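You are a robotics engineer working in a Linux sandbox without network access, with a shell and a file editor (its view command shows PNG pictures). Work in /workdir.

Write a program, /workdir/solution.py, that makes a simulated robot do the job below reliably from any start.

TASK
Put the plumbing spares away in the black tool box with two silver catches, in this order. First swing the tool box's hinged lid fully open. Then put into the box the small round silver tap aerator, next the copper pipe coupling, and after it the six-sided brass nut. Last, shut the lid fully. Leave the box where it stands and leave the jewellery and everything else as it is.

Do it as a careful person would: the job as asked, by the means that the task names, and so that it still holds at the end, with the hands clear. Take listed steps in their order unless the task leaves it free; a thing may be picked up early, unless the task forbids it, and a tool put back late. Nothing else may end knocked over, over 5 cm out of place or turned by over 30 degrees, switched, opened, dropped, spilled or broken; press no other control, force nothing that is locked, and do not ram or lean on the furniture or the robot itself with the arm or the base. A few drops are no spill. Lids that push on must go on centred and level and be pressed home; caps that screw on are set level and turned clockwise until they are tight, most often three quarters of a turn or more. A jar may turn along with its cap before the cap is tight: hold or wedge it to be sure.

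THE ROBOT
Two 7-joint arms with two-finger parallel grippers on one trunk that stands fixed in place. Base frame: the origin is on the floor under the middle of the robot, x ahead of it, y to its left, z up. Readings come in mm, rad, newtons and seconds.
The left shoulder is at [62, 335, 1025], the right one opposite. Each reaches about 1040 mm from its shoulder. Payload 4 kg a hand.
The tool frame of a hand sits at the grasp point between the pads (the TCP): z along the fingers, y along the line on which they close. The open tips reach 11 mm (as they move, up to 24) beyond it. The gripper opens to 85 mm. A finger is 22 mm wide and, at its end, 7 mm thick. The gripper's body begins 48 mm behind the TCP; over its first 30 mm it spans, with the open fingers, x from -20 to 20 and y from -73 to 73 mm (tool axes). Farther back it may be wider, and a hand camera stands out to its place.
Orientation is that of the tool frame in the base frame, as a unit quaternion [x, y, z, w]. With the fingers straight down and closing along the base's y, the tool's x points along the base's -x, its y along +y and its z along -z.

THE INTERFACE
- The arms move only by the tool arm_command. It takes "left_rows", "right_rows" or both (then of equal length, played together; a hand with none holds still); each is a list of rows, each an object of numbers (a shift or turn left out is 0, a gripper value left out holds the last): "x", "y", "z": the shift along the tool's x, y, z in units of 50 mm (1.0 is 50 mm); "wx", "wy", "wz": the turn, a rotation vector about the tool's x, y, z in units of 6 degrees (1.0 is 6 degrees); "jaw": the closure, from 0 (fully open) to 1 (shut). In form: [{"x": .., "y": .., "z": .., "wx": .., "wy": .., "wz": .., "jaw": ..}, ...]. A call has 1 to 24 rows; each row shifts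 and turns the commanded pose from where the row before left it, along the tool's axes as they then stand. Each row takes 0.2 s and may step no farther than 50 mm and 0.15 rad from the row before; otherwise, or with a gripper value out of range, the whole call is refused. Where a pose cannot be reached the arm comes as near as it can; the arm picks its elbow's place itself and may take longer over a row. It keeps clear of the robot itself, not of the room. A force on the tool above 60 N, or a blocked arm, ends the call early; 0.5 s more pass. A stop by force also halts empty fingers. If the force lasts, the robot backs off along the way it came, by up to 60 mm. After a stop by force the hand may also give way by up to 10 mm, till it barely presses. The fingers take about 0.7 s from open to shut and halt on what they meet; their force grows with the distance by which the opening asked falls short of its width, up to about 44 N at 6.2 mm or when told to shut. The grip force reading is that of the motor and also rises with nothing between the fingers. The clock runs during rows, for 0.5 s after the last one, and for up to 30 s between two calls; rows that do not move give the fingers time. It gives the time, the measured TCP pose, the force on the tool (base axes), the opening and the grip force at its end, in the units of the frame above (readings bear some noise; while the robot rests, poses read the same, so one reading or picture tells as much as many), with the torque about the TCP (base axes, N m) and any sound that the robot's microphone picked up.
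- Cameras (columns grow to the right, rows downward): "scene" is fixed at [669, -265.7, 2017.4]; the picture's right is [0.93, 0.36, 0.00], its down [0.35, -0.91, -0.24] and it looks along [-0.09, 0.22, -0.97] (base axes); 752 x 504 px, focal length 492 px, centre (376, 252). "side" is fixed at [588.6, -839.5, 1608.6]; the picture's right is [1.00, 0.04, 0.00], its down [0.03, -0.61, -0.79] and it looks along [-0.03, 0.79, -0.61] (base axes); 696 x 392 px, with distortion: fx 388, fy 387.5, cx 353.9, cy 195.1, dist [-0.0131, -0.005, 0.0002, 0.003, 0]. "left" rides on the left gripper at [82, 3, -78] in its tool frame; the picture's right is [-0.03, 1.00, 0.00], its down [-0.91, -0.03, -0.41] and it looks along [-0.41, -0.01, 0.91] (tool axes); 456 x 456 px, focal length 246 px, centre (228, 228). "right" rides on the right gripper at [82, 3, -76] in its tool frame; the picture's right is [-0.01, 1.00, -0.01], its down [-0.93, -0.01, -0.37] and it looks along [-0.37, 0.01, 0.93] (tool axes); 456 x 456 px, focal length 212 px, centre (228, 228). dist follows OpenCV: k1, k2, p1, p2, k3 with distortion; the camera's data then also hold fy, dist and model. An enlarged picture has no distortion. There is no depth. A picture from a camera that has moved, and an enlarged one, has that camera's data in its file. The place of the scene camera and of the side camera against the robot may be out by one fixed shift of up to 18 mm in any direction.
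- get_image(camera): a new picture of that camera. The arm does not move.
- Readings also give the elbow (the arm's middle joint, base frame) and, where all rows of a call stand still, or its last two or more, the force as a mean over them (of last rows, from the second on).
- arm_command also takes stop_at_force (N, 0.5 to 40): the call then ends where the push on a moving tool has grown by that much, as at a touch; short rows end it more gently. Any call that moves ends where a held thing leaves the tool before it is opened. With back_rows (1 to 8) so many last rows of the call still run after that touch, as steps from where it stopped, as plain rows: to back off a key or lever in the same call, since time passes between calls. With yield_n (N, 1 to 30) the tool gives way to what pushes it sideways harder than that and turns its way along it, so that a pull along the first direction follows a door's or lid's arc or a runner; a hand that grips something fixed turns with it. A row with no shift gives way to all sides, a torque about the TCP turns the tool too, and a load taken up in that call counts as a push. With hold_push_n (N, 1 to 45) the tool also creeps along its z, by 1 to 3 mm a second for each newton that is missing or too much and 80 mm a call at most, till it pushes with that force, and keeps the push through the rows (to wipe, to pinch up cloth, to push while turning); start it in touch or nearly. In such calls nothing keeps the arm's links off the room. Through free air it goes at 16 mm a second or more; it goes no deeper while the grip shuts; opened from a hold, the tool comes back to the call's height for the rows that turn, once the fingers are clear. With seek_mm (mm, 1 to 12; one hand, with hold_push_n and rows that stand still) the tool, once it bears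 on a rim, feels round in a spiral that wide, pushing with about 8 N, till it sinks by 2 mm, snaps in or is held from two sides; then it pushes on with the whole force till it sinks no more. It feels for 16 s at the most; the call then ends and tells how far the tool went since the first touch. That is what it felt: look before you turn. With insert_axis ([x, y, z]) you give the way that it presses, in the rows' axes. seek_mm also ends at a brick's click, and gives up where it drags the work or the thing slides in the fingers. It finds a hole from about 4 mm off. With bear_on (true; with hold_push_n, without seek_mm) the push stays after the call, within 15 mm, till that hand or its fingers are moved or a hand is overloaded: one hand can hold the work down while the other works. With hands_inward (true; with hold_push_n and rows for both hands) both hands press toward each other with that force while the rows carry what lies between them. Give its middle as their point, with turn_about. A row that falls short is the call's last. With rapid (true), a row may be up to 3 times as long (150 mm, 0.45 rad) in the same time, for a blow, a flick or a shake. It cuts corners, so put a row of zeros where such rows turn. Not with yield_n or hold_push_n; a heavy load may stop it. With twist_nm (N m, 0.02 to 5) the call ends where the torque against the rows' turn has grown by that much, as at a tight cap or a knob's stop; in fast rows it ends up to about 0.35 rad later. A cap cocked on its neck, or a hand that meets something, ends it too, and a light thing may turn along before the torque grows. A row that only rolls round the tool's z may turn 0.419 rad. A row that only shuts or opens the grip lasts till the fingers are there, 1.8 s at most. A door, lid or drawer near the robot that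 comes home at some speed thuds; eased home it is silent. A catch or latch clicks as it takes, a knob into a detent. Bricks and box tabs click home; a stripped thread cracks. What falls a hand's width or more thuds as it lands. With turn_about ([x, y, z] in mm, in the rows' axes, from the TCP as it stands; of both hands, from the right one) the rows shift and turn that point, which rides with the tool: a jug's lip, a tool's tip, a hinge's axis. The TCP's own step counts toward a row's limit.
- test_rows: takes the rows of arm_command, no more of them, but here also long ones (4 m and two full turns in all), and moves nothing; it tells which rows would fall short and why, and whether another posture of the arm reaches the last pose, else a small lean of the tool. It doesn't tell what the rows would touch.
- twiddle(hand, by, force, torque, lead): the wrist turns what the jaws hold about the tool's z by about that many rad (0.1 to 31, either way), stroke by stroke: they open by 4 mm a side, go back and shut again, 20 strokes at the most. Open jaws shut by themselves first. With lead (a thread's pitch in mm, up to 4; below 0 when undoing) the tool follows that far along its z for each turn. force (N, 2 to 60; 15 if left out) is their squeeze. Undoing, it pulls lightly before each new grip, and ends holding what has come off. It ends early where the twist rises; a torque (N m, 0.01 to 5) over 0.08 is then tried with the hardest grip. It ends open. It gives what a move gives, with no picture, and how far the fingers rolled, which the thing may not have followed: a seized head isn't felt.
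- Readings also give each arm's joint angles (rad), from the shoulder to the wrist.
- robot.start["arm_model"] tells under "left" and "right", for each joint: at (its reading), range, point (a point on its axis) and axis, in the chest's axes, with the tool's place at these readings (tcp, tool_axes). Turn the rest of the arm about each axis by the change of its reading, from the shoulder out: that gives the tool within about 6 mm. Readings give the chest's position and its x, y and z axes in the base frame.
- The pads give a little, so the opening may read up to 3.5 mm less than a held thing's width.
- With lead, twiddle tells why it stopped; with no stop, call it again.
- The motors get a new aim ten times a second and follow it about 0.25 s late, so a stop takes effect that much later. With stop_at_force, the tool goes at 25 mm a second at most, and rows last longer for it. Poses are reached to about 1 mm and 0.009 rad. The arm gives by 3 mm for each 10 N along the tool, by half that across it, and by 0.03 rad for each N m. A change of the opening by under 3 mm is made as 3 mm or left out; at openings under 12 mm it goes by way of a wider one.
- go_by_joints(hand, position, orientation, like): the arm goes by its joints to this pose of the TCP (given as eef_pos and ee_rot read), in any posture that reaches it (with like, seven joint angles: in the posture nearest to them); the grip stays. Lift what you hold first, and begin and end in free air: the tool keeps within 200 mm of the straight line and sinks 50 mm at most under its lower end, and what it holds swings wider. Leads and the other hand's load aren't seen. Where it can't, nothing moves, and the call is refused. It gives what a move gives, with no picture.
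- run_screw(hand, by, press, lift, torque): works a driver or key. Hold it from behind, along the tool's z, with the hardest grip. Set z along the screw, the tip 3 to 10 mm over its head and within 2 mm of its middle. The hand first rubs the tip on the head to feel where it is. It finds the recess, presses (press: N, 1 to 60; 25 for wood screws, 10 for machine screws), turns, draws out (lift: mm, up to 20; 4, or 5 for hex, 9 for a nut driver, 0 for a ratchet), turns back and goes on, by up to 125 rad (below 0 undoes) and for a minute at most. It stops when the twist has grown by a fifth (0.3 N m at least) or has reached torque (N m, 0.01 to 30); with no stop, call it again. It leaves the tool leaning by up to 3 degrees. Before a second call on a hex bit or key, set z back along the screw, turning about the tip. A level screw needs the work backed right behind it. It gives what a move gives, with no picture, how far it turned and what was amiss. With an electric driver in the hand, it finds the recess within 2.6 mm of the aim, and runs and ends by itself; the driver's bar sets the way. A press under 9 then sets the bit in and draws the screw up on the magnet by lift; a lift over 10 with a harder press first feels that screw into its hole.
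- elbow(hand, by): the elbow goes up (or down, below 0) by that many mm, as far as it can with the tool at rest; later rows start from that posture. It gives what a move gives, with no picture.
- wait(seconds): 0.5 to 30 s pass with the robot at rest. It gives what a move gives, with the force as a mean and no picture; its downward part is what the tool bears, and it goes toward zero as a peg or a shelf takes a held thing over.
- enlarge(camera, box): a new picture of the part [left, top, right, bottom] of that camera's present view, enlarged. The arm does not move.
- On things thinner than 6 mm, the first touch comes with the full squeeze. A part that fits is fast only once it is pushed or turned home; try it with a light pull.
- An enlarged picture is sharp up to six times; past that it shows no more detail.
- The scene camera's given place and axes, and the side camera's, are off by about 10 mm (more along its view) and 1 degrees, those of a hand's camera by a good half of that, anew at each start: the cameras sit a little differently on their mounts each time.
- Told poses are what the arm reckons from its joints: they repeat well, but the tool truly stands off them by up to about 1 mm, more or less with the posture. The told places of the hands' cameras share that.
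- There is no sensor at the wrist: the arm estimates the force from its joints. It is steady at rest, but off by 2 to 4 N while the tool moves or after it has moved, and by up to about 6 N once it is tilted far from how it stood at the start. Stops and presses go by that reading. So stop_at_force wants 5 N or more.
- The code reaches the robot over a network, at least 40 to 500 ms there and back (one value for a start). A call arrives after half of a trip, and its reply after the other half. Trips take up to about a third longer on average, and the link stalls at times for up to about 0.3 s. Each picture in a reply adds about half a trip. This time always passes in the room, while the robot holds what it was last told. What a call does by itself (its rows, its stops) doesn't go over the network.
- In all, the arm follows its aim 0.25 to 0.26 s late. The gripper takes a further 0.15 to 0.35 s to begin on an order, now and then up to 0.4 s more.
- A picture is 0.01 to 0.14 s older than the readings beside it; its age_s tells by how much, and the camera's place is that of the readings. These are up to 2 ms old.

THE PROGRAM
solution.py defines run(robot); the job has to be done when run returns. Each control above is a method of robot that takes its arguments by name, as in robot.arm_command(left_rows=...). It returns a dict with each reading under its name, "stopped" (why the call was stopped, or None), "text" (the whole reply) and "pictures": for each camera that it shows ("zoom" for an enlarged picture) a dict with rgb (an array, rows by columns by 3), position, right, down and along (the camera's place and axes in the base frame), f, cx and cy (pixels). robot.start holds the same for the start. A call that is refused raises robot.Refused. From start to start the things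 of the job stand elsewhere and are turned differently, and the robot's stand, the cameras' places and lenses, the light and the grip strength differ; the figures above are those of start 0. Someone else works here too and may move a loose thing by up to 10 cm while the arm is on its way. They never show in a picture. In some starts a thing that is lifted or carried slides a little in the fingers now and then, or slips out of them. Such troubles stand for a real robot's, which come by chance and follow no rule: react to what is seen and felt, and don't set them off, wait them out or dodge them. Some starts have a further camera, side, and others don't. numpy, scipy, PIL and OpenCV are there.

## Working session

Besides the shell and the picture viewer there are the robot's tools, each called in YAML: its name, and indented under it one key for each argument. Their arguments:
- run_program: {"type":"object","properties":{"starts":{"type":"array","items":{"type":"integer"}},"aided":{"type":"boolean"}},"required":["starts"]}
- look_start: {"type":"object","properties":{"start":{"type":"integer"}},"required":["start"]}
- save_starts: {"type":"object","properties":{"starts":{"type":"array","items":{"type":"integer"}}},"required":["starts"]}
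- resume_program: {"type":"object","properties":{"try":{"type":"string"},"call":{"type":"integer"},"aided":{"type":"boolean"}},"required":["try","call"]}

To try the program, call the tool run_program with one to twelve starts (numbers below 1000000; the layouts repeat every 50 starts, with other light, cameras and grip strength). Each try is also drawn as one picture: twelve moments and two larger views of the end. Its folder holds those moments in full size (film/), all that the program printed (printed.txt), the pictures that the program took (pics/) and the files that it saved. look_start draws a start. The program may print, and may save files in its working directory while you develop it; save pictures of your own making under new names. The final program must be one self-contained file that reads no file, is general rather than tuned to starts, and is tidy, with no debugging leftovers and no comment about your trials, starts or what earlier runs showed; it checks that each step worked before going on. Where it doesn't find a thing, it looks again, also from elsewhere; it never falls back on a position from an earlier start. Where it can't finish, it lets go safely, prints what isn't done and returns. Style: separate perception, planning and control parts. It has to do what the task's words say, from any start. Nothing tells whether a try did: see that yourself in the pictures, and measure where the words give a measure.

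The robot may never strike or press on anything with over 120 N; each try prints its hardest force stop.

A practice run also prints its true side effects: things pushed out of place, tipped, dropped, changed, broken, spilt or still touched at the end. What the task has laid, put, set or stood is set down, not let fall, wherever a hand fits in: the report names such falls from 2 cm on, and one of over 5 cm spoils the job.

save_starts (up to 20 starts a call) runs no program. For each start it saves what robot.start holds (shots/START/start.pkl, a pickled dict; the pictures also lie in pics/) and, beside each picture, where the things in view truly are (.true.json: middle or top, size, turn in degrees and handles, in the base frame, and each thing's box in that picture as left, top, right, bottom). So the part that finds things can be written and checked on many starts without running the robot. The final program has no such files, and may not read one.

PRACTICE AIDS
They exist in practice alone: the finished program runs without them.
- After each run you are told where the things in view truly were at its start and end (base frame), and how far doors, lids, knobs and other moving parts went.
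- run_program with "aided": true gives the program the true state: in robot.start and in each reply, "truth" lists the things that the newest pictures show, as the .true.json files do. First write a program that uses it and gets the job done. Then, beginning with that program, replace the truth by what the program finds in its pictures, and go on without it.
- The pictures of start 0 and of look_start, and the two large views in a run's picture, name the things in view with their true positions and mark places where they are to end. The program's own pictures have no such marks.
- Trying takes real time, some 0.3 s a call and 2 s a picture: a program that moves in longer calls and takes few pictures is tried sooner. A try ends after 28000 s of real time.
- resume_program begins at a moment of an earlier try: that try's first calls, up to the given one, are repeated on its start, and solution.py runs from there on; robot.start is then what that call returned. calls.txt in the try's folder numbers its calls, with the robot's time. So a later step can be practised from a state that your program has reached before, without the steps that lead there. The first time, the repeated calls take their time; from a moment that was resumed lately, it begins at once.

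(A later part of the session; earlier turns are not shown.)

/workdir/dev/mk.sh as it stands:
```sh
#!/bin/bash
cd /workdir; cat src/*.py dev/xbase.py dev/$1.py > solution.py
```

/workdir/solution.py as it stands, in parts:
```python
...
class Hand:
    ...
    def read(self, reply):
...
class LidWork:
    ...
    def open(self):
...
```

```bash
cd /workdir && cat src/f1_lid.py src/f2_carry.py src/f3_views.py
```

```text
# ----------------------------------------------------------------------------
# Planning: work on the lid
# ----------------------------------------------------------------------------


class Stroke(namedtuple("Stroke", "steps balls margin")):
    """Close work for one hand: poses, each with the room to keep clear of there (or None)."""

    @property
    def start(self):
        return self.steps[0][0]

    def works_from(self, chain, q):
        postures = chain.follow([pose for pose, _ in self.steps], q)
        return postures is not None and all(
            room is None or room.clearance(chain.balls(posture, self.balls)) >= self.margin
            for posture, (_, room) in zip(postures, self.steps))

    def postures(self, chain):
        return [q for q in chain.postures(self.start) if self.works_from(chain, q)]

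    def feasible(self, chain):
        return (all(chain.stretch(pose) < FULL_STRETCH for pose, _ in self.steps)
                and all(room is None or room.clearance(placed(self.balls, pose)) >= self.margin for pose, room in self.steps)
                and len(self.postures(chain)) > 0)


class Fingertip:
    """The shut fingers, pointing so that an edge or a corner of their tip meets the face with this normal."""

    def __init__(self, normal, pointing, skew=0.0):
        self.normal, self.square = normal, skew == 0
        self.R = axes_zx(pointing, UP) @ turn([skew, 0, 0])
        towards = np.sign(np.round(-normal @ self.R, 2))
        self.point = np.array([FINGER_HALF_WIDTH * towards[0], FINGER_THICKNESS * towards[1], tip_reach(0)])

    @classmethod
    def on_wall(cls, normal, dip, skew):
        return cls(normal, -normal * math.cos(dip) - UP * math.sin(dip), skew)

    def at(self, spot, off=0.0, up=0.0, roll=0.0):
        spot = spot + self.normal * off + UP * up
        return placing(self.point, spot, self.R).turned(self.normal * roll, spot)


BLADE_ROLL = 0.35
BLADE_OPENING = 16.0
Blade = namedtuple("Blade", "tip spot rolls")


def wedge_strokes(chain, room, spot, normal, pries):
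    """Ways to set the finger tips into the seam at this spot, each with the rolls that it allows, the best first."""
    balls = behind_the_fingers(0)
    choices = itertools.product((42, 47, 36, 52), range(-60, 61, 10))
    for dip, skew in sorted(choices, key=lambda c: abs(c[0] - 42) + 2 * abs(c[1])):
        tip = Fingertip.on_wall(normal, rad(dip), rad(skew))
        steps = [(tip.at(spot, 30, 30), room), (tip.at(spot, 8, 14), room), (tip.at(spot, 0, -6), room), (tip.at(spot, -28), None)]
        for rolls in ((1, -1), (1,), (-1,)) if tip.square and pries else ((),):
            more = [step for k in rolls for step in (
                (tip.at(spot, -28, 0, k * BLADE_ROLL), None), (tip.at(spot, 0, 0, k * BLADE_ROLL), room), (tip.at(spot), None))]
            stroke = Stroke(steps + more, balls, 3.0)
            if stroke.feasible(chain):
                yield stroke, Blade(tip, spot, rolls)
                break


def seam_stations(box):
    """Pairs of opposite spots on the seam as {side: (spot, outward normal, whether the lid parts there)}."""
    def by_side(a, b):
        return dict(zip(SIDES, (a, b) if a[1] @ LEFT > 0 else (b, a)))

    near = -np.sign(box.along @ AHEAD)
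    ends = [by_side(*[(box.pose.world([out, e * box.END, box.SEAM]), e * box.along, True) for e in (1, -1)])
            for out in (174, 150, 125, 100)]
    faces = [by_side((box.pose.world([box.FRONT, near * s, box.SEAM]), box.front, True),
                     (box.pose.world([box.REAR, near * s, box.SEAM]), -box.front, False)) for s in (65, 160)]
    return ends + faces if abs(box.along @ LEFT) > 0.7 else faces + ends


def lid_spot(box, end, out, angle):
    """A point on the lid's end wall, so far out from the hinge."""
    return box.lid(angle).world([out, end * (box.END - 3), 19])


def clamp_strokes(chain, room, box, end, out, angles):
    """Ways for a finger tip on this end of the lid to go with it through the angles, the best first."""
    rooms = [room.plus(box.blocks(angle)) for angle in angles]
    choices = itertools.product(range(12, 60, 9), range(-60, 61, 10))
    for dip, skew in sorted(choices, key=lambda c: -math.cos(rad(c[0])) * math.cos(rad(c[1]))):
        tip = Fingertip.on_wall(end * box.along, rad(dip), rad(skew))
        spots = [lid_spot(box, end, out, angle) for angle in angles]
        steps = [(tip.at(spots[0], 30), rooms[0])]
        for spot, around in zip(spots, rooms):
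            steps += [(tip.at(spot), around), (tip.at(spot, -18), None)]
        stroke = Stroke(steps + [(tip.at(spots[-1], 30), rooms[-1])], behind_the_fingers(0), 3.0)
        if stroke.feasible(chain):
            yield stroke, tip


HANDLE_OPENING = 42.0


def handle_strokes(chain, room, box, angles):
    """Ways to take the carrying handle and go with it through the angles; gives the grip in the lid's frame."""
    rooms = [room.plus(box.blocks(angle)).without("handle") for angle in angles]
    for lean, end in itertools.product((50, 42, 58, 34, 65, 25), (1, -1)):
        R = axes_zx(np.array([0, -end * math.sin(rad(lean)), -math.cos(rad(lean))]), UP)
        low_edge = (-FINGER_HALF_WIDTH, 0, tip_reach(box.HANDLE_WIDTH))
        grip = placing(low_edge, np.array([box.MIDDLE, end * 35, box.LID_TOP + 3.5]), R)
        away = grip.shifted(UP * 45)
        steps = [(box.lid(angles[0]).then(away), rooms[0])]
        steps += [(box.lid(angle).then(grip), around) for angle, around in zip(angles, rooms)]
        stroke = Stroke(steps + [(box.lid(angles[-1]).then(away), rooms[-1])], behind_the_fingers(HANDLE_OPENING), 3.0)
        if stroke.feasible(chain):
            yield stroke, grip


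def press_strokes(chain, room, spots):
    """Ways to press down on one of the spots with the shut fingers, the best first."""
    for dip, spot in itertools.product((85, 70, 55), sorted(spots, key=lambda p: norm(p - chain.shoulder))):
        outward = unit((spot - chain.shoulder) * [1, 1, 0])
        tip = Fingertip(UP, outward * math.cos(rad(dip)) - UP * math.sin(rad(dip)))
        stroke = Stroke([(tip.at(spot, 45), room), (tip.at(spot), room), (tip.at(spot, -25), None)], behind_the_fingers(0), 8.0)
        if stroke.feasible(chain):
            yield stroke, (tip, spot)


# ----------------------------------------------------------------------------
# Planning: taking and putting the spares
# ----------------------------------------------------------------------------

STAND_OFF = 75.0
TIP_GAP = 2.5
TILTS = (0, 12, -12, 24, 36, 48, 60)


class Grip(namedtuple("Grip", "pose tilt centre lift width opening")):
    """A hand around a spare, whose centre lies `lift` above what it rests on."""

    @property
    def stand_off(self):
        return self.pose.shifted(-self.pose.R[:, 2] * STAND_OFF)

    @property
    def load(self):
        """A ball around the spare, in the tool's axes."""
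        return np.array([*self.pose.local(self.centre), 20.0])

    def is_like(self, other):
        return norm(self.centre - other.centre) < 12 and abs(self.pose.R[:, 1] @ other.pose.R[:, 1]) > math.cos(rad(35))

    def moved_to(self, xy):
        shift = np.array([*(xy - self.centre[:2]), 0])
        return self._replace(pose=self.pose.shifted(shift), centre=self.centre + shift)


def leaning(bearing, tilt):
    """Tool axes that close level, with the fingers tilted from the plumb line toward the bearing."""
    return np.column_stack([heading(bearing, -tilt), heading(bearing - math.pi / 2), heading(bearing, math.pi / 2 - tilt)])


def bearing_from(chain, place):
    return math.atan2(place[1] - chain.shoulder[1], place[0] - chain.shoulder[0])


def ways_to_hold(spare, sighting, step):
    """The bearings of the hand that suit the spare, each with the width that is gripped, the length along the pads and a cost."""
    if sighting.is_round:
        period = 360 / spare.corners if spare.corners else 1
        return [(sighting.yaw + rad(a), sighting.length, sighting.length, angle_between(a, 0, period) / 7) for a in range(0, 360, step)]
    sizes = (sighting.width, sighting.length)
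    return [(sighting.yaw + rad(k * 90 + skew), sizes[k % 2] + abs(skew) / 3, sizes[1 - k % 2], 6 * (k % 2) + (skew / 6) ** 2)
            for k in range(4) for skew in range(-15, 16, step)]


def grips(spare, sighting, finely):
    """Grips on the spare, each with a cost. The fine choice also has rolled, off-centre and narrow ones."""
    lift = spare.height / 2
    centre = np.array([*sighting.xy, sighting.floor + lift])
    if finely:
        choices = itertools.product(ways_to_hold(spare, sighting, 5), range(-24, 73, 6), (0, 9, -9), (0, 1, -1), (11,))
    else:
        choices = itertools.product(ways_to_hold(spare, sighting, 15), TILTS, (0,), (0,), (20, 11))
    for (bearing, width, length, cost), tilt, roll, slide, play in choices:
        side = 1 if tilt >= 0 else -1
        R = leaning(bearing, rad(tilt))
        R = turn(heading(bearing) * rad(roll)) @ R if roll else R
        ahead = slide * (length / 2 - 8) - side * FINGER_HALF_WIDTH * (1 - abs(tilt) / 45)
        up = TIP_GAP - lift + abs(R[2, 1]) * (width + play) / 2
        pose = placing((-side * FINGER_HALF_WIDTH, 0, tip_reach(width)), centre + UP * up + heading(bearing) * ahead, R)
        cost += (tilt / 20) ** 2 + 0.7 * (20 - play) + abs(roll) + 5 * abs(slide)
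        yield Grip(pose, tilt, centre, lift, width, width + play), cost


def take_strokes(chain, room, spare, sighting, finely=False, failed=()):
    """Ways for one arm to take the spare as (cost, stroke, grip), the best first. Grips like those that failed cost more."""
    room = room.without(spare.name)
    beside = room.without("worktop")
    choices = []
    for grip, cost in grips(spare, sighting, finely):
        facing, stretch = grip.pose.R[:, 1] @ heading(bearing_from(chain, grip.centre) - math.pi / 2), chain.stretch(grip.pose)
        if facing > -0.8 and stretch < FULL_STRETCH:
            fingers = beside.gaps(placed(finger_balls(grip.opening), grip.pose))
            body = room.gaps(placed(behind_the_fingers(grip.opening), grip.pose))
            cost += 2 * (1 - facing) + 60 * max(stretch - 0.93, 0) + 2 * max(10 - fingers.min(), 0) + 0.4 * np.maximum([15, 35] - body, 0).sum()
            if min(fingers[0], body[0]) > 2:
                choices.append((cost + 8 * sum(map(grip.is_like, failed)), grip))
    for cost, grip in sorted(choices, key=lambda c: c[0]):
        steps = [(pose, room) for pose in [grip.stand_off, *sample([grip.stand_off, grip.pose], mm=19)]]
        stroke = Stroke(steps, behind_the_fingers(grip.opening), 2.0)
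        if stroke.feasible(chain):
            yield cost, stroke, grip


def put_strokes(chain, room, grip, spots, height):
    """Ways to lower the held spare from this height onto one of the spots; gives the tool's last pose."""
    balls, beside = behind_the_fingers(grip.opening), room.without("worktop")
    ends = np.vstack([finger_balls(grip.opening), grip.load])
    choices = itertools.product(enumerate(spots), range(-105, 106, 15), (*TILTS, 18, 30, 42))
    for (_, spot), twist, tilt in sorted(choices, key=lambda c: c[0][0] / 2 + abs(c[1]) / 15 + abs(c[2] - grip.tilt)):
        pose = placing(grip.load[:3], spot + UP * grip.lift, leaning(bearing_from(chain, spot) + rad(twist), rad(tilt)))
        if chain.stretch(pose) > 0.975 or room.clearance(placed(balls, pose)) < 8:
            continue
        for out in (UP, pose.R[:, 2] / pose.R[2, 2]):
            way = [pose.shifted(out * up) for up in np.linspace(height, 0, 6)]
            stroke = Stroke([(step, room) for step in way], balls, 8.0)
            if all(beside.gaps(placed(ends, step))[0] > 4 for step in way) and stroke.feasible(chain):
                yield stroke, pose
                break


def spots_in_box(box, taken):
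    """Places on the floor of the box, first those near its middle and well away from what lies there."""
    def cost(spot):
        x, y, _ = np.abs(box.pose.local(spot) - [box.MIDDLE, 0, 0])
        return 2 * x + y + sum(8 * max(70 - norm(spot[:2] - xy), 0) for xy in taken)

    offsets = itertools.product((0, -30, 30, -55, 55), range(-150, 151, 30))
    spots = [box.pose.world([box.MIDDLE + x, y, box.FLOOR - box.HINGE_HEIGHT]) for x, y in offsets]
    return sorted((spot for spot in spots if all(norm(spot[:2] - xy) > 36 for xy in taken)), key=cost)


def spots_on_worktop(scene):
    """Places with bare worktop all round, and with free air above them also when the lid stands open."""
    clutter, stride = scene.clutter, np.s_[::20, ::20]
    spots = clutter.GRID.at(scene.worktop)[stride][shrink(grow(clutter.bare, 2), 25)[stride]].astype(float)
    blocks = scene.box.blocks(scene.box.OPEN) + [spare_block(*item) for item in scene.spares.items()]
    return [spot for spot in spots if min(b.distance(spot + UP * up) for b in blocks for up in (0, 150, 300)) > 70]


# ----------------------------------------------------------------------------
# Planning: which hand carries a spare, and where to
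# ----------------------------------------------------------------------------

OVER_THE_RIM = 165.0
PUT_CHOICES = 10
SAFE_EXPOSURE = 5.0
EASY_COST, AWKWARD_COST = 15.0, 25.0
Fetch = namedtuple("Fetch", "cost hand stroke grip posture puts", defaults=[None, ()])


def least_cost(fetches):
    return min((fetch.cost for fetch in fetches), default=math.inf)


class FetchPlanner:
    """Chooses the hand, the grip and the place to which a spare is carried."""

    def __init__(self, scene, hands):
        self.scene, self.hands, self.failed = scene, hands, []

    def is_in_the_lids_way(self, spare):
        """Whether the spare could hardly be taken from where it lies once the lid stands open."""
        later = least_cost(self.takes(spare, ToolBox.OPEN))
        return later > AWKWARD_COST and later > least_cost(self.takes(spare, self.scene.lid)) + 10

    def takes(self, spare, lid):
        """The best few ways for each hand to take the spare, with the lid at this angle."""
        found = []
        for finely in (False, True):
            if least_cost(found) > EASY_COST:
                for hand in self.hands:
                    strokes = take_strokes(hand.chain, self._room(lid), spare, self.scene.spares[spare], finely, self.failed)
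                    found += [Fetch(cost, hand, stroke, grip) for cost, stroke, grip in itertools.islice(strokes, 3)]
        return found

    def into_box(self, spare, takes):
        return self._with_puts(spare, takes, self._spots_in_box(spare), OVER_THE_RIM)

    def aside(self, spare, takes):
        """Ways to carry the spare to a bare place at which a hand that reaches well into the box can take it."""
        sighting, room = self.scene.spares[spare], self._room(ToolBox.OPEN)
        grip, _ = next(grips(spare, sighting, False))
        targets = self._spots_in_box(spare)[::2]
        reach = {hand.chain: sum(any(put_strokes(hand.chain, room, grip, [spot], OVER_THE_RIM)) for spot in targets) for hand in self.hands}

        def cost_for(chain, spot):
            there = sighting._replace(xy=spot[:2], yaw=bearing_from(chain, spot))
            return next(take_strokes(chain, room, spare, there), [math.inf])[0] + 10 / reach[chain] if reach[chain] else math.inf

        def cost(spot):
            return min(cost_for(chain, spot) for chain in reach) + norm(spot[:2] - sighting.xy) / 80

        rated = sorted(((cost(spot), spot) for spot in spots_on_worktop(self.scene)), key=lambda pair: pair[0])
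        return self._with_puts(spare, takes, [spot for rating, spot in rated if rating < AWKWARD_COST], STAND_OFF)

    def _room(self, lid):
        return self.scene.surroundings().plus(self.scene.box.blocks(lid)).giving(30)

    def _spots_in_box(self, spare):
        return spots_in_box(self.scene.box, [s.xy for other, s in self.scene.spares.items() if other != spare])

    def _with_puts(self, spare, takes, spots, height):
        """Those of the takes after which the hand has a way to one of the spots, the best first."""
        room, unable, whole = self._room(self.scene.lid).without(spare.name), set(), []
        for fetch in sorted(takes, key=lambda fetch: fetch.cost):
            chain = fetch.hand.chain
            puts = chain not in unable and list(itertools.islice(put_strokes(chain, room, fetch.grip, spots, height), PUT_CHOICES))
            if puts:
                whole += [fetch._replace(cost=fetch.cost + 8 / len(puts), posture=q, puts=puts) for q in fetch.stroke.postures(chain)]
            else:
                unable.add(chain)
        kept = list(filter(None, (self._routed(fetch, room, fetch.puts, Router.PLAIN_WAYS) for fetch in whole)))
        for hand in self.hands:
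            for fetch in [fetch for fetch in whole if fetch.hand is hand][:3]:
                if fetch.cost + EASY_COST < least_cost(kept):
                    puts = sorted(fetch.puts, key=lambda put: min(norm(q - fetch.posture) for q in put[0].postures(hand.chain)))
                    kept += filter(None, [self._routed(fetch, room, puts[:2], None)])
        return sorted(kept, key=lambda fetch: fetch.cost + norm(fetch.hand.pose.p - fetch.grip.centre) / 300)

    def _routed(self, fetch, room, puts, tries):
        """The fetch with the safest of these puts first and the risk of its way in the cost, or None if no way is found."""
        chain, load = fetch.hand.chain, fetch.grip.load
        router = Router(chain, np.vstack([hand_balls(fetch.grip.width), load]), room.giving(0), functools.partial(exposure, self.scene, load))
        least, best = math.inf, None
        for stroke, pose in puts:
            way = least > SAFE_EXPOSURE and router.route(fetch.posture, fetch.stroke.start, stroke.start, functools.partial(stroke.works_from, chain), tries)
            if way and router.cost(way) < least:
                least, best = router.cost(way), (stroke, pose)
        return best and fetch._replace(cost=fetch.cost + max(least - SAFE_EXPOSURE, 0) / 2, puts=[best, *fetch.puts])


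# ----------------------------------------------------------------------------
# Planning: where to look from
# ----------------------------------------------------------------------------

SURVEY = {"left": [((650, 540, 1200), (790, 280)), ((610, 430, 1300), (820, 460)), ((600, 210, 1330), (820, 170)), ((610, -50, 1290), (790, -200))],
          "right": [((590, -400, 1270), (800, -400)), ((700, -380, 1240), (830, -60)), ((620, -170, 1300), (830, -100)), ((600, 60, 1310), (800, 200))]}


def survey_poses(side, shift=(0, 0, 0)):
    """Poses from which one hand's camera takes in its half of the worktop."""
    return [placing(CAMERA_PLACE, np.add(eye, shift), axes_zx(np.subtract([*target, COUNTER_HEIGHT], eye), UP)) for eye, target in SURVEY[side]]


def look_strokes(chain, room, target, reach, avoid=()):
    """Poses that show the ground within `reach` of the target, from no place to avoid; those that show most come first."""
    patch = Grid(target[:2] - reach, target[:2] + reach + 1, reach / 6)
    screens = [b for b in room.blocks if b.name in ("box", "lid") and b.pose.p[2] > target[2]]
    choices = []
    for twist, tilt, distance in itertools.product(range(-90, 91, 30), (15, 30, 0, 45, -15), (240, 320, 420)):
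        bearing = bearing_from(chain, target) + rad(twist)
        eye = target - leaning(bearing, rad(tilt))[:, 2] * (distance + reach / 2)
        if all(unit(eye - target) @ unit(other - target) < math.cos(0.3) for other in avoid):
            cost = 300 * shadow(screens, eye, patch, target[2]).mean() + abs(twist) / 5 + abs(tilt - 15) / 2 + distance / 10
            choices += [(cost + lean / 2, placing(CAMERA_PLACE, eye, leaning(bearing, rad(tilt + lean)))) for lean in (12, 30)]
    for _, pose in sorted(choices, key=lambda c: c[0]):
        stroke = Stroke([(pose, room)], hand_balls(FULL_OPENING), 20.0)
        if stroke.feasible(chain):
            yield stroke, pose


def rest_pose(side):
    s = 1 if side == "left" else -1
    return Pose(np.array([350.0, s * 640, 1250]), axes_zx(heading(s * 0.8, rad(82)), UP))
```

```bash
cd /workdir && cat src/g_rig.py src/h1_look.py
```

```text
# ----------------------------------------------------------------------------
# Control: the robot
# ----------------------------------------------------------------------------

ROWS_PER_CALL = 24
EMPTY_OPENING = 7.0
PAD_GIVE = 0.8


class Slip(Trouble):
    """What a hand held has left it."""


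class Hand:
    """One arm with its latest readings, the pose that it was last told and a ball around what it holds."""

    def __init__(self, side, start):
        self.side = side
        chest = Pose(np.array(start["chest position"], float), np.array(start["chest axes"], float).T)
        self.chain = Chain(start["arm_model"][side], chest)
        self.read(start)
        self.aim, self.load = self.pose, None

    def read(self, reply):
        def value(name):
            return np.array(reply[f"{self.side}_{name}"], float)

        self.pose = Pose(value("eef_pos"), Rotation.from_quat(value("ee_rot")).as_matrix())
        self.q = value("joint angles")
        self.force = value("mean force" if f"{self.side}_mean force" in reply else "ft_force")
        self.opening = float(value("gripper_width"))

    def balls(self):
        return np.vstack([hand_balls(self.opening)] + ([] if self.load is None else [self.load]))

    def body(self):
        return self.chain.balls(self.q, self.balls())


class Rig:
    """Plays poses on the two arms."""

    def __init__(self, robot):
        self.robot = robot
        self.hands = {side: Hand(side, robot.start) for side in SIDES}
        self.clicked = False

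    def other(self, hand):
        return self.hands[SIDES[hand.side == "left"]]

    def take(self, reply):
        """Reads a reply; tells whether the call ran through as it was asked."""
        text = reply["text"]
        self.clicked |= "click" in text
        for hand in self.hands.values():
            hand.read(reply)
            if reply["stopped"] or f"{hand.side} hand out of reach" in text:
                hand.aim = hand.pose
        for hand in self.hands.values():
            if hand.load is not None and hand.opening < EMPTY_OPENING:
                hand.load = None
                raise Slip("a spare slipped out of the fingers")
        return not reply["stopped"] and "out of reach" not in text

    def play(self, paths, settle=0, **options):
        """Plays one row for each pose of each hand's path, and `settle` still rows after them."""
        count = max(map(len, paths.values())) + settle
        for first in range(0, count, ROWS_PER_CALL):
            rows = {}
            for hand, poses in paths.items():
                rows[f"{hand.side}_rows"] = [
                    self._row(hand, poses[min(i, len(poses) - 1)]) for i in range(first, min(count, first + ROWS_PER_CALL))]
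            if not self.take(self.robot.arm_command(**rows, **options)):
                return False
        return True

    def move(self, hand, *corners, mm=40.0, angle=0.13, **options):
        return self.play({hand: sample([hand.aim, *corners], mm, angle)}, **options)

    def move_together(self, goals, mm=10.0, angle=0.03, **options):
        n = max(len(sample([hand.aim, goal], mm, angle)) for hand, goal in goals.items())
        paths = {}
        for hand, goal in goals.items():
            swing = turn_vector(hand.aim.R.T @ goal.R)
            paths[hand] = [Pose(hand.aim.p + (goal.p - hand.aim.p) * i / n, hand.aim.R @ turn(swing * i / n)) for i in range(1, n + 1)]
        return self.play(paths, **options)

    def feel(self, hand, goal):
        """Moves gently toward the goal till the hand has been stopped twice at the same place; tells whether it was."""
        for _ in range(5):
            before = hand.pose.p
            if self.move(hand, goal, mm=2, stop_at_force=6):
                return False
            if norm(hand.pose.p - before) < 1:
                break
        return True

    def withdraw(self, goals, mm=5.0):
        """Moves away from a contact, again if the call is cut short as the load comes off."""
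        return any(self.move_together(goals, mm=mm, angle=0.06, settle=1) for _ in range(3))

    def set_opening(self, opening, *hands):
        rows = [{"jaw": float(np.clip(1 - opening / FULL_OPENING, 0, 1))}, {"x": 0.0}, {"x": 0.0}]
        if any(abs(hand.opening - opening) > 2 for hand in hands):
            self.take(self.robot.arm_command(**{f"{hand.side}_rows": rows for hand in hands}))

    def release(self, hand):
        hand.load = None
        self.set_opening(hand.opening + 14, hand)

    def let_go(self):
        """Lowers whatever a hand still holds till it rests, and leaves it there."""
        for hand in self.hands.values():
            if hand.load is not None:
                above, hand.load = hand.pose, None
                self.feel(hand, above.shifted(-UP * 500))
                self.release(hand)
                self.withdraw({hand: above}, mm=20)

    def raise_elbow(self, hand):
        self.take(self.robot.elbow(hand=hand.side, by=300))

    def picture(self, camera, window=None):
        if window is None:
            return self.robot.get_image(camera=camera)["pictures"][camera]
        return self.robot.enlarge(camera=camera, box=window)["pictures"]["zoom"]

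    @staticmethod
    def _row(hand, pose):
        shift = hand.aim.local(pose.p) / 50
        swing = turn_vector(hand.aim.R.T @ pose.R) / rad(6)
        hand.aim = pose
        return dict(zip(("x", "y", "z", "wx", "wy", "wz"), map(float, [*shift, *swing])))


class Mover:
    """Takes the arms through free air."""

    def __init__(self, rig, scene):
        self.rig, self.scene = rig, scene

    def travel(self, hand, goal, accept=lambda q: True):
        """Goes to the goal; tells whether the arm got there in a posture that `accept` takes."""
        for _ in range(3):
            if abs(hand.q[2]) > 0.7 and hand.q[1] > LEAST_LEAN:
                self.rig.raise_elbow(hand)
            hand.aim = hand.pose
            cost = len if hand.load is None else functools.partial(exposure, self.scene, hand.load)
            router = Router(hand.chain, hand.balls(), self.scene.room().beside(self.rig.other(hand).body()), cost)
            path = router.route(hand.q, hand.aim, goal, lambda q: accept(q) or accept(hand.chain.raised(q)))
            if path is None:
                return False
            if self.rig.play({hand: path}, settle=2):
                if not accept(hand.q):
                    self.rig.raise_elbow(hand)
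                return accept(hand.q)
        return False

    def begin(self, hand, choices, tries=6):
        """Goes to the start of the first stroke that can be reached and returns what came with it."""
        for stroke, detail in itertools.islice(choices, tries):
            if self.travel(hand, stroke.start, functools.partial(stroke.works_from, hand.chain)):
                return detail
        return None

    def rest(self, *hands):
        """Takes these arms, or both, out of the way."""
        for hand in 2 * list(hands or self.rig.hands.values()):
            if norm(hand.aim.p - rest_pose(hand.side).p) > 20:
                self.travel(hand, rest_pose(hand.side))


# ----------------------------------------------------------------------------
# Control: looking
# ----------------------------------------------------------------------------


class Looker:
    """Takes the cameras to where they see, and keeps the scene up to date."""

    def __init__(self, rig, mover, scene):
        self.rig, self.mover, self.scene = rig, mover, scene
        self.blind_spot = None

    def snap(self, camera, window=None):
        robot = np.vstack([hand.body() for hand in self.rig.hands.values()])
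        return View(self.scene.cameras[camera], self.rig.picture(camera, window), robot)

    def survey(self):
        """Finds the worktop, the box, the clutter and the spares."""
        views = self._sweep()
        if not self.scene.establish(views):
            views += self._sweep(shift=(-40, 40, 30))
            if not self.scene.establish(views):
                raise Trouble("the tool box is not in sight")
        self.scene.establish(views, self._feel_worktop())
        for spare in SPARES:
            if not self._pick_out(spare, views):
                self.search(spare)

    def search(self, spare, near=None, hand=None):
        """Looks from one place after another till the spare is found, first near where this hand has missed it."""
        self.scene.spares.pop(spare, None)
        for views in self._lookouts(near, hand):
            self.scene.take_in(views)
            if self._pick_out(spare, views):
                return True
        return False

    def confirm(self, spare, hand, xy):
        """Tells whether the spare is near this place, as the hand's camera shows it or a search from elsewhere just has."""
        seen = [s for s in self.scene.candidates(spare, [self.snap(hand.side)], xy) if s.score > 0.55 or norm(s.xy - xy) < 10]
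        searched, self.blind_spot = self.blind_spot, None
        if seen:
            self.scene.note(spare, seen[0])
        elif searched is None or norm(searched - xy) > 6:
            self.blind_spot = xy
            self.search(spare, xy, hand)
            return False
        return True

    def look_at(self, xy, reach, height=0.0):
        """Two views from different sides of what lies around a place, at this height over the worktop."""
        target, views = np.array([*xy, self.scene.worktop + height]), []
        for _ in range(2):
            for hand in sorted(self.rig.hands.values(), key=lambda h: norm(h.chain.shoulder - target) + norm(h.pose.p - target) / 4):
                poses = list(itertools.islice(look_strokes(hand.chain, self.scene.room(), target, reach, [v.pose.p for v in views]), 4))
                if poses:
                    self.mover.rest(self.rig.other(hand))
                    if self.mover.begin(hand, poses):
                        self.rig.set_opening(FULL_OPENING, hand)
                        views.append(self.snap(hand.side))
                        break
        return views

    def check_box(self):
        """Sees anew where the box stands and how far its lid is open."""
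        views = self._from_above([self.scene.box.centre], 380) + self.look_at(self.scene.box.centre, 200, ToolBox.HINGE_HEIGHT + ToolBox.HANDLE_TOP)
        if not self.scene.update_box(views) and not self.scene.update_box(self._sweep()):
            raise Trouble("the tool box is not in sight")

    def _feel_worktop(self):
        """The worktop's height as a light touch on a bare spot gives it, or None."""
        for hand in self.rig.hands.values():
            self.rig.set_opening(0, hand)
            chosen = self.mover.begin(hand, press_strokes(hand.chain, self.scene.room(), spots_on_worktop(self.scene)))
            if chosen:
                tip, spot = chosen
                self.rig.move(hand, tip.at(spot, 18), mm=10, settle=2)
                height = hand.pose.world(tip.point)[2] + PAD_GIVE if self.rig.feel(hand, tip.at(spot, -22)) else None
                self.rig.withdraw({hand: tip.at(spot, 60)}, mm=20)
                return height
        return None

    def _sweep(self, shift=(0, 0, 0)):
        self.mover.rest()
        self.rig.set_opening(FULL_OPENING, *self.rig.hands.values())
        views = [self.snap("scene")]
        for hand in self.rig.hands.values():
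            views += [self.snap(hand.side) for pose in survey_poses(hand.side, shift) if self.mover.travel(hand, pose)]
            self.mover.rest(hand)
        return views

    def _from_above(self, places, reach):
        """Enlarged views of these places from the camera over the scene."""
        self.mover.rest()
        whole = self.snap("scene")
        windows = [whole.window(Grid(xy - reach, xy + reach + 1, reach).at(self.scene.worktop).reshape(-1, 3)) for xy in places]
        return [self.snap("scene", window) for window in windows if window]

    def _lookouts(self, near, hand):
        box = self.scene.box
        if hand:
            yield [self.snap(hand.side)] + self.look_at(near, 130)
        yield self._from_above([np.array([720, y]) for y in (-380, 0, 380)], 280)
        for x, y in ((200, 120), (200, -120), (0, -290), (-200, -120), (-200, 120), (0, 290)):
            xy = box.pose.world([box.MIDDLE + x, y, 0])[:2]
            if self.scene.clutter.is_behind_edge(xy, -60):
                yield self.look_at(xy, 90)
        if self.scene.lid > box.AJAR:
            yield self.look_at(box.centre, 150)
        yield self._sweep()

    def _pick_out(self, spare, views):
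        """Notes where the views show the spare, after a closer look if they leave a doubt; tells whether they do."""
        candidates = self.scene.candidates(spare, views)
        if stands_out(candidates):
            self.scene.note(spare, candidates[0])
            return True
        for candidate in candidates[:3]:
            closer = self.look_at(candidate.xy, 50)
            self.scene.take_in(closer)
            proven = self.scene.candidates(spare, closer, candidate.xy)
            if stands_out(proven):
                self.scene.note(spare, proven[0])
                return True
        return False
```

```bash
cd /workdir && cat src/h2_lid.py src/h3_spares.py
```

```text
# ----------------------------------------------------------------------------
# Control: the lid
# ----------------------------------------------------------------------------

CLUTTER_GIVES = (0.0, 25.0, 60.0)
PRY_DEPTH, PRY_FORCE = 17.0, 27.0
CLAMP_DEPTH = 15.0
PRESS_FORCE = 42.0


def eased(first, last):
    """Angles from first to last that begin and end slowly."""
    n = max(4, math.ceil(abs(last - first) / rad(2.4)))
    return first + (last - first) * (1 - np.cos(np.pi * np.arange(1, n + 1) / n)) / 2


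class Pry:
    """Squeezes the box from two sides with the edges of the finger tips in the seam, and twists them like blades."""

    def __init__(self, rig, blades):
        self.rig, self.blades = rig, blades
        self.lift = {hand: 0.0 for hand in blades}
        self.sag = {hand: np.zeros(3) for hand in blades}

    def run(self, grope):
        """Tells whether the blades have sunk in, as they do when the catch lets go. They feel for the seam from `grope` above it."""
        self._go(7, grope, mm=10)
        idle = {hand: hand.force for hand in self.blades}
        self.lift = {hand: grope - self._height(hand) for hand in self.blades}
        self._go(-7, grope)
        if grope:
            self._go(-7, -grope, mm=1.3)
            self.lift = {hand: self._height(hand) for hand in self.blades}
        light = self._span()
        self._go(-PRY_DEPTH)
        push = np.mean([(hand.force - idle[hand]) @ blade.tip.normal for hand, blade in self.blades.items()])
        depth = float(np.clip(PRY_DEPTH * PRY_FORCE / max(push, 1.0), PRY_DEPTH, 28))
        for hand, blade in self.blades.items():
            self.lift[hand] += float(np.clip(0.5 * ((hand.force - idle[hand]) @ UP + 1), -2, 3))
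            self.sag[hand] = turn_vector(blade.tip.R @ hand.pose.R.T) * depth / PRY_DEPTH * UP
        self._go(-depth)
        sunk = max(self._span() - 3.5, light - 7)
        for twist in range(4):
            if self._span() > sunk:
                self._go(-depth, twist=twist)
                self._go(-depth)
        freed = self._span() <= sunk
        self.rig.withdraw({hand: blade.tip.at(blade.spot, 25, 8) for hand, blade in self.blades.items()})
        return freed

    def _touch(self, hand):
        return hand.pose.world(self.blades[hand].tip.point)

    def _height(self, hand):
        return (self._touch(hand) - self.blades[hand].spot) @ UP

    def _span(self):
        return sum(self._touch(hand) @ blade.tip.normal for hand, blade in self.blades.items())

    def _go(self, off, up=0.0, twist=None, mm=3.0):
        goals = {}
        for hand, (tip, spot, rolls) in self.blades.items():
            roll = BLADE_ROLL * rolls[twist % len(rolls)] if rolls and twist is not None else 0.0
            goal = tip.at(spot, off, up + self.lift[hand], roll)
            goals[hand] = goal.turned(self.sag[hand], goal.world(tip.point))
        if not self.rig.move_together(goals, mm=mm, angle=0.05, settle=3):
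            self.rig.move_together(goals, mm=mm, angle=0.05, settle=3)


class LidWork:
    """Opens and shuts the lid."""

    def __init__(self, rig, mover, looker, scene):
        self.rig, self.mover, self.looker, self.scene = rig, mover, looker, scene
        self.hands = list(rig.hands.values())

    def open(self):
        for grope in (0, 8, 8, 11):
            if self.scene.lid == 0:
                self._unlatch(grope)
            if self.scene.lid > 0:
                self._swing(ToolBox.OPEN)
            self.looker.check_box()
            if self.scene.lid > ToolBox.OPEN - rad(5):
                return
        raise Trouble("the lid does not come fully open")

    def shut(self):
        self.looker.check_box()
        self.rig.clicked = False
        for _ in range(3):
            if self.scene.lid > ToolBox.AJAR:
                self._swing(0.0)
                self.looker.check_box()
            if self.scene.lid <= ToolBox.AJAR and self._press_home():
                return
        raise Trouble("the lid's catch does not take")

    def _rooms(self):
        return [self.scene.surroundings().giving(give) for give in CLUTTER_GIVES]

    def _take_places(self, choices, opening):
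        """Brings each hand to the start of one of its strokes and returns what came with them, or None."""
        choices = {hand: list(itertools.islice(strokes, 4)) for hand, strokes in choices.items()}
        if not all(choices.values()):
            return None
        for hand in set(self.hands) - set(choices):
            self.mover.rest(hand)
        self.rig.set_opening(opening, *choices)
        chosen = {hand: self.mover.begin(hand, strokes) for hand, strokes in choices.items()}
        chosen = {hand: chosen[hand] or self.mover.begin(hand, strokes) for hand, strokes in choices.items()}
        return chosen if all(chosen.values()) else None

    def _unlatch(self, grope):
        box = self.scene.box
        for room, station in itertools.product(self._rooms(), seam_stations(box)):
            choices = {h: list(itertools.islice(wedge_strokes(h.chain, room.plus(box.blocks(0)), *station[h.side]), 4)) for h in self.hands}
            blades = any(blade.rolls for strokes in choices.values() for _, blade in strokes[:1]) and self._take_places(choices, 0)
            if blades:
                self.rig.set_opening(BLADE_OPENING, *[hand for hand, blade in blades.items() if blade.rolls])
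                if Pry(self.rig, blades).run(grope):
                    self.scene.lid = box.AJAR
                return
        raise Trouble("the hands cannot get at the lid's seam")

    def _swing(self, finish):
        angles = np.linspace(self.scene.lid, finish, 8)
        if not any(swing(room, angles) for room in self._rooms() for swing in (self._swing_between_hands, self._swing_by_handle)):
            raise Trouble("the hands cannot follow the lid")
        self.scene.lid = finish

    def _swing_between_hands(self, room, angles):
        box = self.scene.box
        ends = {hand: np.sign(box.along @ LEFT) * (1 if hand.side == "left" else -1) for hand in self.hands}
        for out in (165, 140, 115):
            tips = self._take_places({h: clamp_strokes(h.chain, room, box, ends[h], out, angles) for h in self.hands}, 0)
            if tips:
                break
        else:
            return False

        def poses(angle, off):
            return {hand: tip.at(lid_spot(box, ends[hand], out, angle), off) for hand, tip in tips.items()}

        opening = angles[-1] > angles[0]
        first = angles[0] + rad(2.5) * opening
        last = angles[-1] + (rad(1.5) if opening else -rad(1.0))
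        self.rig.move_together(poses(angles[0] - rad(1.5) * opening, 6))
        self.rig.move_together(poses(first, -CLAMP_DEPTH), mm=3, settle=2)
        arc = [poses(angle, -CLAMP_DEPTH) for angle in eased(first, last)]
        self.rig.play({hand: [step[hand] for step in arc] for hand in tips}, settle=2)
        self.rig.withdraw({hand: tip.at(hand.pose.world(tip.point), 30) for hand, tip in tips.items()})
        return True

    def _swing_by_handle(self, room, angles):
        box = self.scene.box
        for hand in sorted(self.hands, key=lambda h: h.chain.shoulder @ box.front):
            chosen = self._take_places({hand: handle_strokes(hand.chain, room, box, angles)}, HANDLE_OPENING)
            if chosen:
                break
        else:
            return False
        grip = chosen[hand]
        last = angles[-1] - rad(3.0) * (angles[-1] < angles[0])
        self.rig.move(hand, box.lid(angles[0]).then(grip), mm=8, settle=1)
        self.rig.set_opening(0, hand)
        if abs(hand.opening - box.HANDLE_WIDTH) < 6:
            self.rig.play({hand: [box.lid(angle).then(grip) for angle in eased(angles[0], last)]}, settle=2)
        self.rig.set_opening(HANDLE_OPENING, hand)
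        self.rig.withdraw({hand: hand.aim.shifted(hand.aim.R @ grip.R.T @ UP * 45)})
        return True

    def _press_home(self):
        """Presses on the lid, harder till its catch has been heard to take; tells whether it has."""
        box = self.scene.box
        front = box.pose.world([box.FRONT, 0, 0])
        spots = [box.pose.world([out, along, box.LID_TOP]) for out in (175, 150) for along in range(-120, 121, 60)]
        for room, hand in itertools.product(self._rooms(), sorted(self.hands, key=lambda h: norm(h.chain.shoulder - front))):
            chosen = self._take_places({hand: press_strokes(hand.chain, room.plus(box.blocks(box.AJAR)), spots)}, 0)
            if chosen:
                break
        else:
            raise Trouble("no hand can press on the lid")
        tip, spot = chosen[hand]
        self.rig.move(hand, tip.at(spot, 14), mm=10, settle=3)
        idle = hand.force
        for depth in range(2, 33, 5):
            self.rig.move(hand, tip.at(spot, -depth), mm=3, settle=3)
            if (hand.force - idle) @ UP > (12 if self.rig.clicked else PRESS_FORCE):
                break
        self.rig.withdraw({hand: tip.at(spot, 45)})
        return self.rig.clicked


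# ----------------------------------------------------------------------------
# Control: the spares
# ----------------------------------------------------------------------------


class SpareWork:
    """Picks the spares up and sets them down."""

    def __init__(self, rig, mover, looker, scene):
        self.rig, self.mover, self.looker, self.scene = rig, mover, looker, scene
        self.planner = FetchPlanner(scene, list(rig.hands.values()))

    def clear_the_lid(self):
        for spare in SPARES:
            for _ in range(4):
                fetch = spare in self.scene.spares and self.planner.is_in_the_lids_way(spare) and self._approach_to_set_aside(spare)
                if not fetch or self._carry(spare, fetch):
                    break

    def put_away(self, spare):
        scene, may_choose = self.scene, True
        for _ in range(8):
            if spare not in scene.spares and not self.looker.search(spare):
                raise Trouble(f"the {spare.name} is not in sight")
            takes = self.planner.takes(spare, scene.lid)
            direct = self.planner.into_box(spare, takes)
            limit = max(AWKWARD_COST, least_cost(takes) + 10) if may_choose else math.inf
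            fetch = self._approach([f for f in direct if f.cost <= limit])
            if not fetch:
                if scene.is_in_box(spare):
                    return
                may_choose = False
                fetch = self._approach_to_set_aside(spare) or self._approach([f for f in direct if f.cost > limit])
            if not fetch:
                raise Trouble(f"no hand can get at the {spare.name}")
            if self._carry(spare, fetch) and scene.is_in_box(spare):
                return
        raise Trouble(f"the {spare.name} cannot be brought into the box")

    def _approach(self, fetches):
        """Brings a hand to the start of the first fetch that it can reach, and returns that fetch."""
        def suits(fetch, q):
            return np.abs(q - fetch.posture).max() < 1.6 and fetch.stroke.works_from(fetch.hand.chain, q)

        for fetch in fetches:
            self.mover.rest(self.rig.other(fetch.hand))
            if self.mover.travel(fetch.hand, fetch.stroke.start, functools.partial(suits, fetch)):
                return fetch
        return None

    def _approach_to_set_aside(self, spare):
        if least_cost(self.planner.takes(spare, self.scene.lid)) > AWKWARD_COST:
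            self.scene.take_in(self.looker.look_at(self.scene.spares[spare].xy, 90))
        return self._approach(self.planner.aside(spare, self.planner.takes(spare, self.scene.lid)))

    def _carry(self, spare, fetch):
        """Takes the spare, sets it down and sees where it lies afterwards; tells whether it was set down."""
        hand, expected = fetch.hand, self.scene.spares[spare]
        self.rig.set_opening(fetch.grip.opening, hand)
        if not self.looker.confirm(spare, hand, expected.xy) or not self.scene.spares[spare].lies_like(expected):
            return False
        grip = fetch.grip.moved_to(self.scene.spares.pop(spare).xy)
        try:
            if self._take(hand, grip):
                place = self._put(hand, grip, fetch.puts + [(Stroke([(grip.stand_off, None)], None, 0), grip.pose)])
                if not self.looker.confirm(spare, hand, place[:2]) and spare not in self.scene.spares:
                    self.scene.note(spare, expected._replace(xy=place[:2], floor=place[2] - grip.lift))
                return True
            self.planner.failed.append(grip)
            self.looker.search(spare, grip.centre[:2], hand)
        except Slip:
            self.rig.withdraw({hand: hand.pose.shifted(-hand.pose.R[:, 2] * 15)})
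            self.looker.search(spare, hand.pose.p[:2], hand)
        return False

    def _take(self, hand, grip):
        """Goes in from the stand-off, grips and comes back; tells whether the fingers hold something of the right width."""
        self.rig.move(hand, grip.pose.shifted(-grip.pose.R[:, 2] * 38), mm=15, settle=1)
        if self.rig.move(hand, grip.pose, mm=5, stop_at_force=10) or norm(hand.pose.p - grip.pose.p) < 4:
            self.rig.set_opening(0, hand)
            if EMPTY_OPENING < hand.opening < grip.width + 7:
                hand.load = grip.load
            else:
                self.rig.set_opening(grip.opening, hand)
        self.rig.withdraw({hand: grip.stand_off}, mm=15)
        return hand.load is not None

    def _put(self, hand, grip, puts):
        """Sets the held spare down in the first way that is open; returns where its centre is."""
        pose = self.mover.begin(hand, puts, tries=len(puts))
        if pose is None:
            raise Trouble("a hand finds no way to set its spare down")
        above = hand.aim
        self.rig.withdraw({hand: pose.shifted((above.p - pose.p) * 20 / (above.p - pose.p)[2])}, mm=20)
        if not self.rig.feel(hand, pose):
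            self.rig.feel(hand, pose.shifted(-UP * 10))
        place = hand.pose.world(grip.load[:3])
        self.rig.release(hand)
        self.rig.withdraw({hand: above}, mm=20)
        return place


# ----------------------------------------------------------------------------
# The job
# ----------------------------------------------------------------------------


def run(robot):
    rig, scene = Rig(robot), Scene()
    mover = Mover(rig, scene)
    looker = Looker(rig, mover, scene)
    lid, spares = LidWork(rig, mover, looker, scene), SpareWork(rig, mover, looker, scene)
    steps = [("find the box and the spares", looker.survey),
             ("make room for the lid", spares.clear_the_lid),
             ("open the lid", lid.open),
             *[(f"put the {spare.name} into the box", functools.partial(spares.put_away, spare)) for spare in SPARES],
             ("shut the lid", lid.shut)]
    try:
        while steps:
            steps[0][1]()
            steps.pop(0)
        print("The spares are in the tool box and its lid is shut.")
    except (Trouble, robot.Refused) as trouble:
        print(f"Stopped: {trouble}. Not done: {'; '.join(name for name, _ in steps)}.")
        rig.let_go()
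    mover.rest()
```

```bash
cd /workdir && dev/mk.sh xlog && python -c "import ast;ast.parse(open('solution.py').read())" && cat dev/xbase.py | head -60; ls runs | tail -5
```

```text
import pickle
np.set_printoptions(precision=2,suppress=True,linewidth=200)
def notes(t): return [l[:100] for l in t.split('\n') if l.split(':')[0].replace(' ','_').split('_')[0] not in ('time','left','right','chest','stops') or 'reach' in l]
_take=Rig.take
def take(s,reply):
    if reply['stopped'] or ('out of reach' in reply['text'] and 'row 1' not in reply['text']):
        print('STOP',round(reply['time']),notes(reply['text']),[(np.round(reply[k+'_eef_pos']).tolist(),np.round(reply[k+'_ft_force']).tolist()) for k in SIDES])
    return _take(s,reply)
Rig.take=take
def lid_truth(rep):
    for t in rep.get('truth',[]):
        if t['name']=='tool box lid': return t
def true_box(t):
    a=-unit(t['axis']); a[2]=0; a=unit(a)
    if t['now']<30:
        f=np.array(t['handles'][0])-t['pivot']; f[2]=0; a=cross(UP,unit(f))
    return Pose(np.array(t['pivot'],float),np.column_stack([cross(a,UP),a,UP]))
def simple_room(B):
    O=Pose(np.zeros(3),EYE); z=B.p[2]-124
    return [block('top',O,(380,-2000,0),(1500,2000,z+25)),block('pole',O,(-40,-40,0),(40,40,2000)),block('box',B,(4,-196,-124),(209,196,54)),block('handle',B,(95,-85,50),(118,85,74))]
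def travel(rig,hand,goal,blocks,then=()):
    o=rig.other(hand); room=Room(blocks,o.chain.balls(o.q,hand_balls(o.opening)))
    path=Router(hand.chain,hand_balls(hand.opening),room).route(hand.q,hand.aim,goal,lambda q: not then or hand.chain.follow(sample([goal,*then]),q) is not None)
    if path is None: raise Trouble('no route '+hand.side)
    if not rig.play({hand:path}): print('travel',notes(rig.text))
039_start64
039_start67
039_start68
039_start69
039_start70
```

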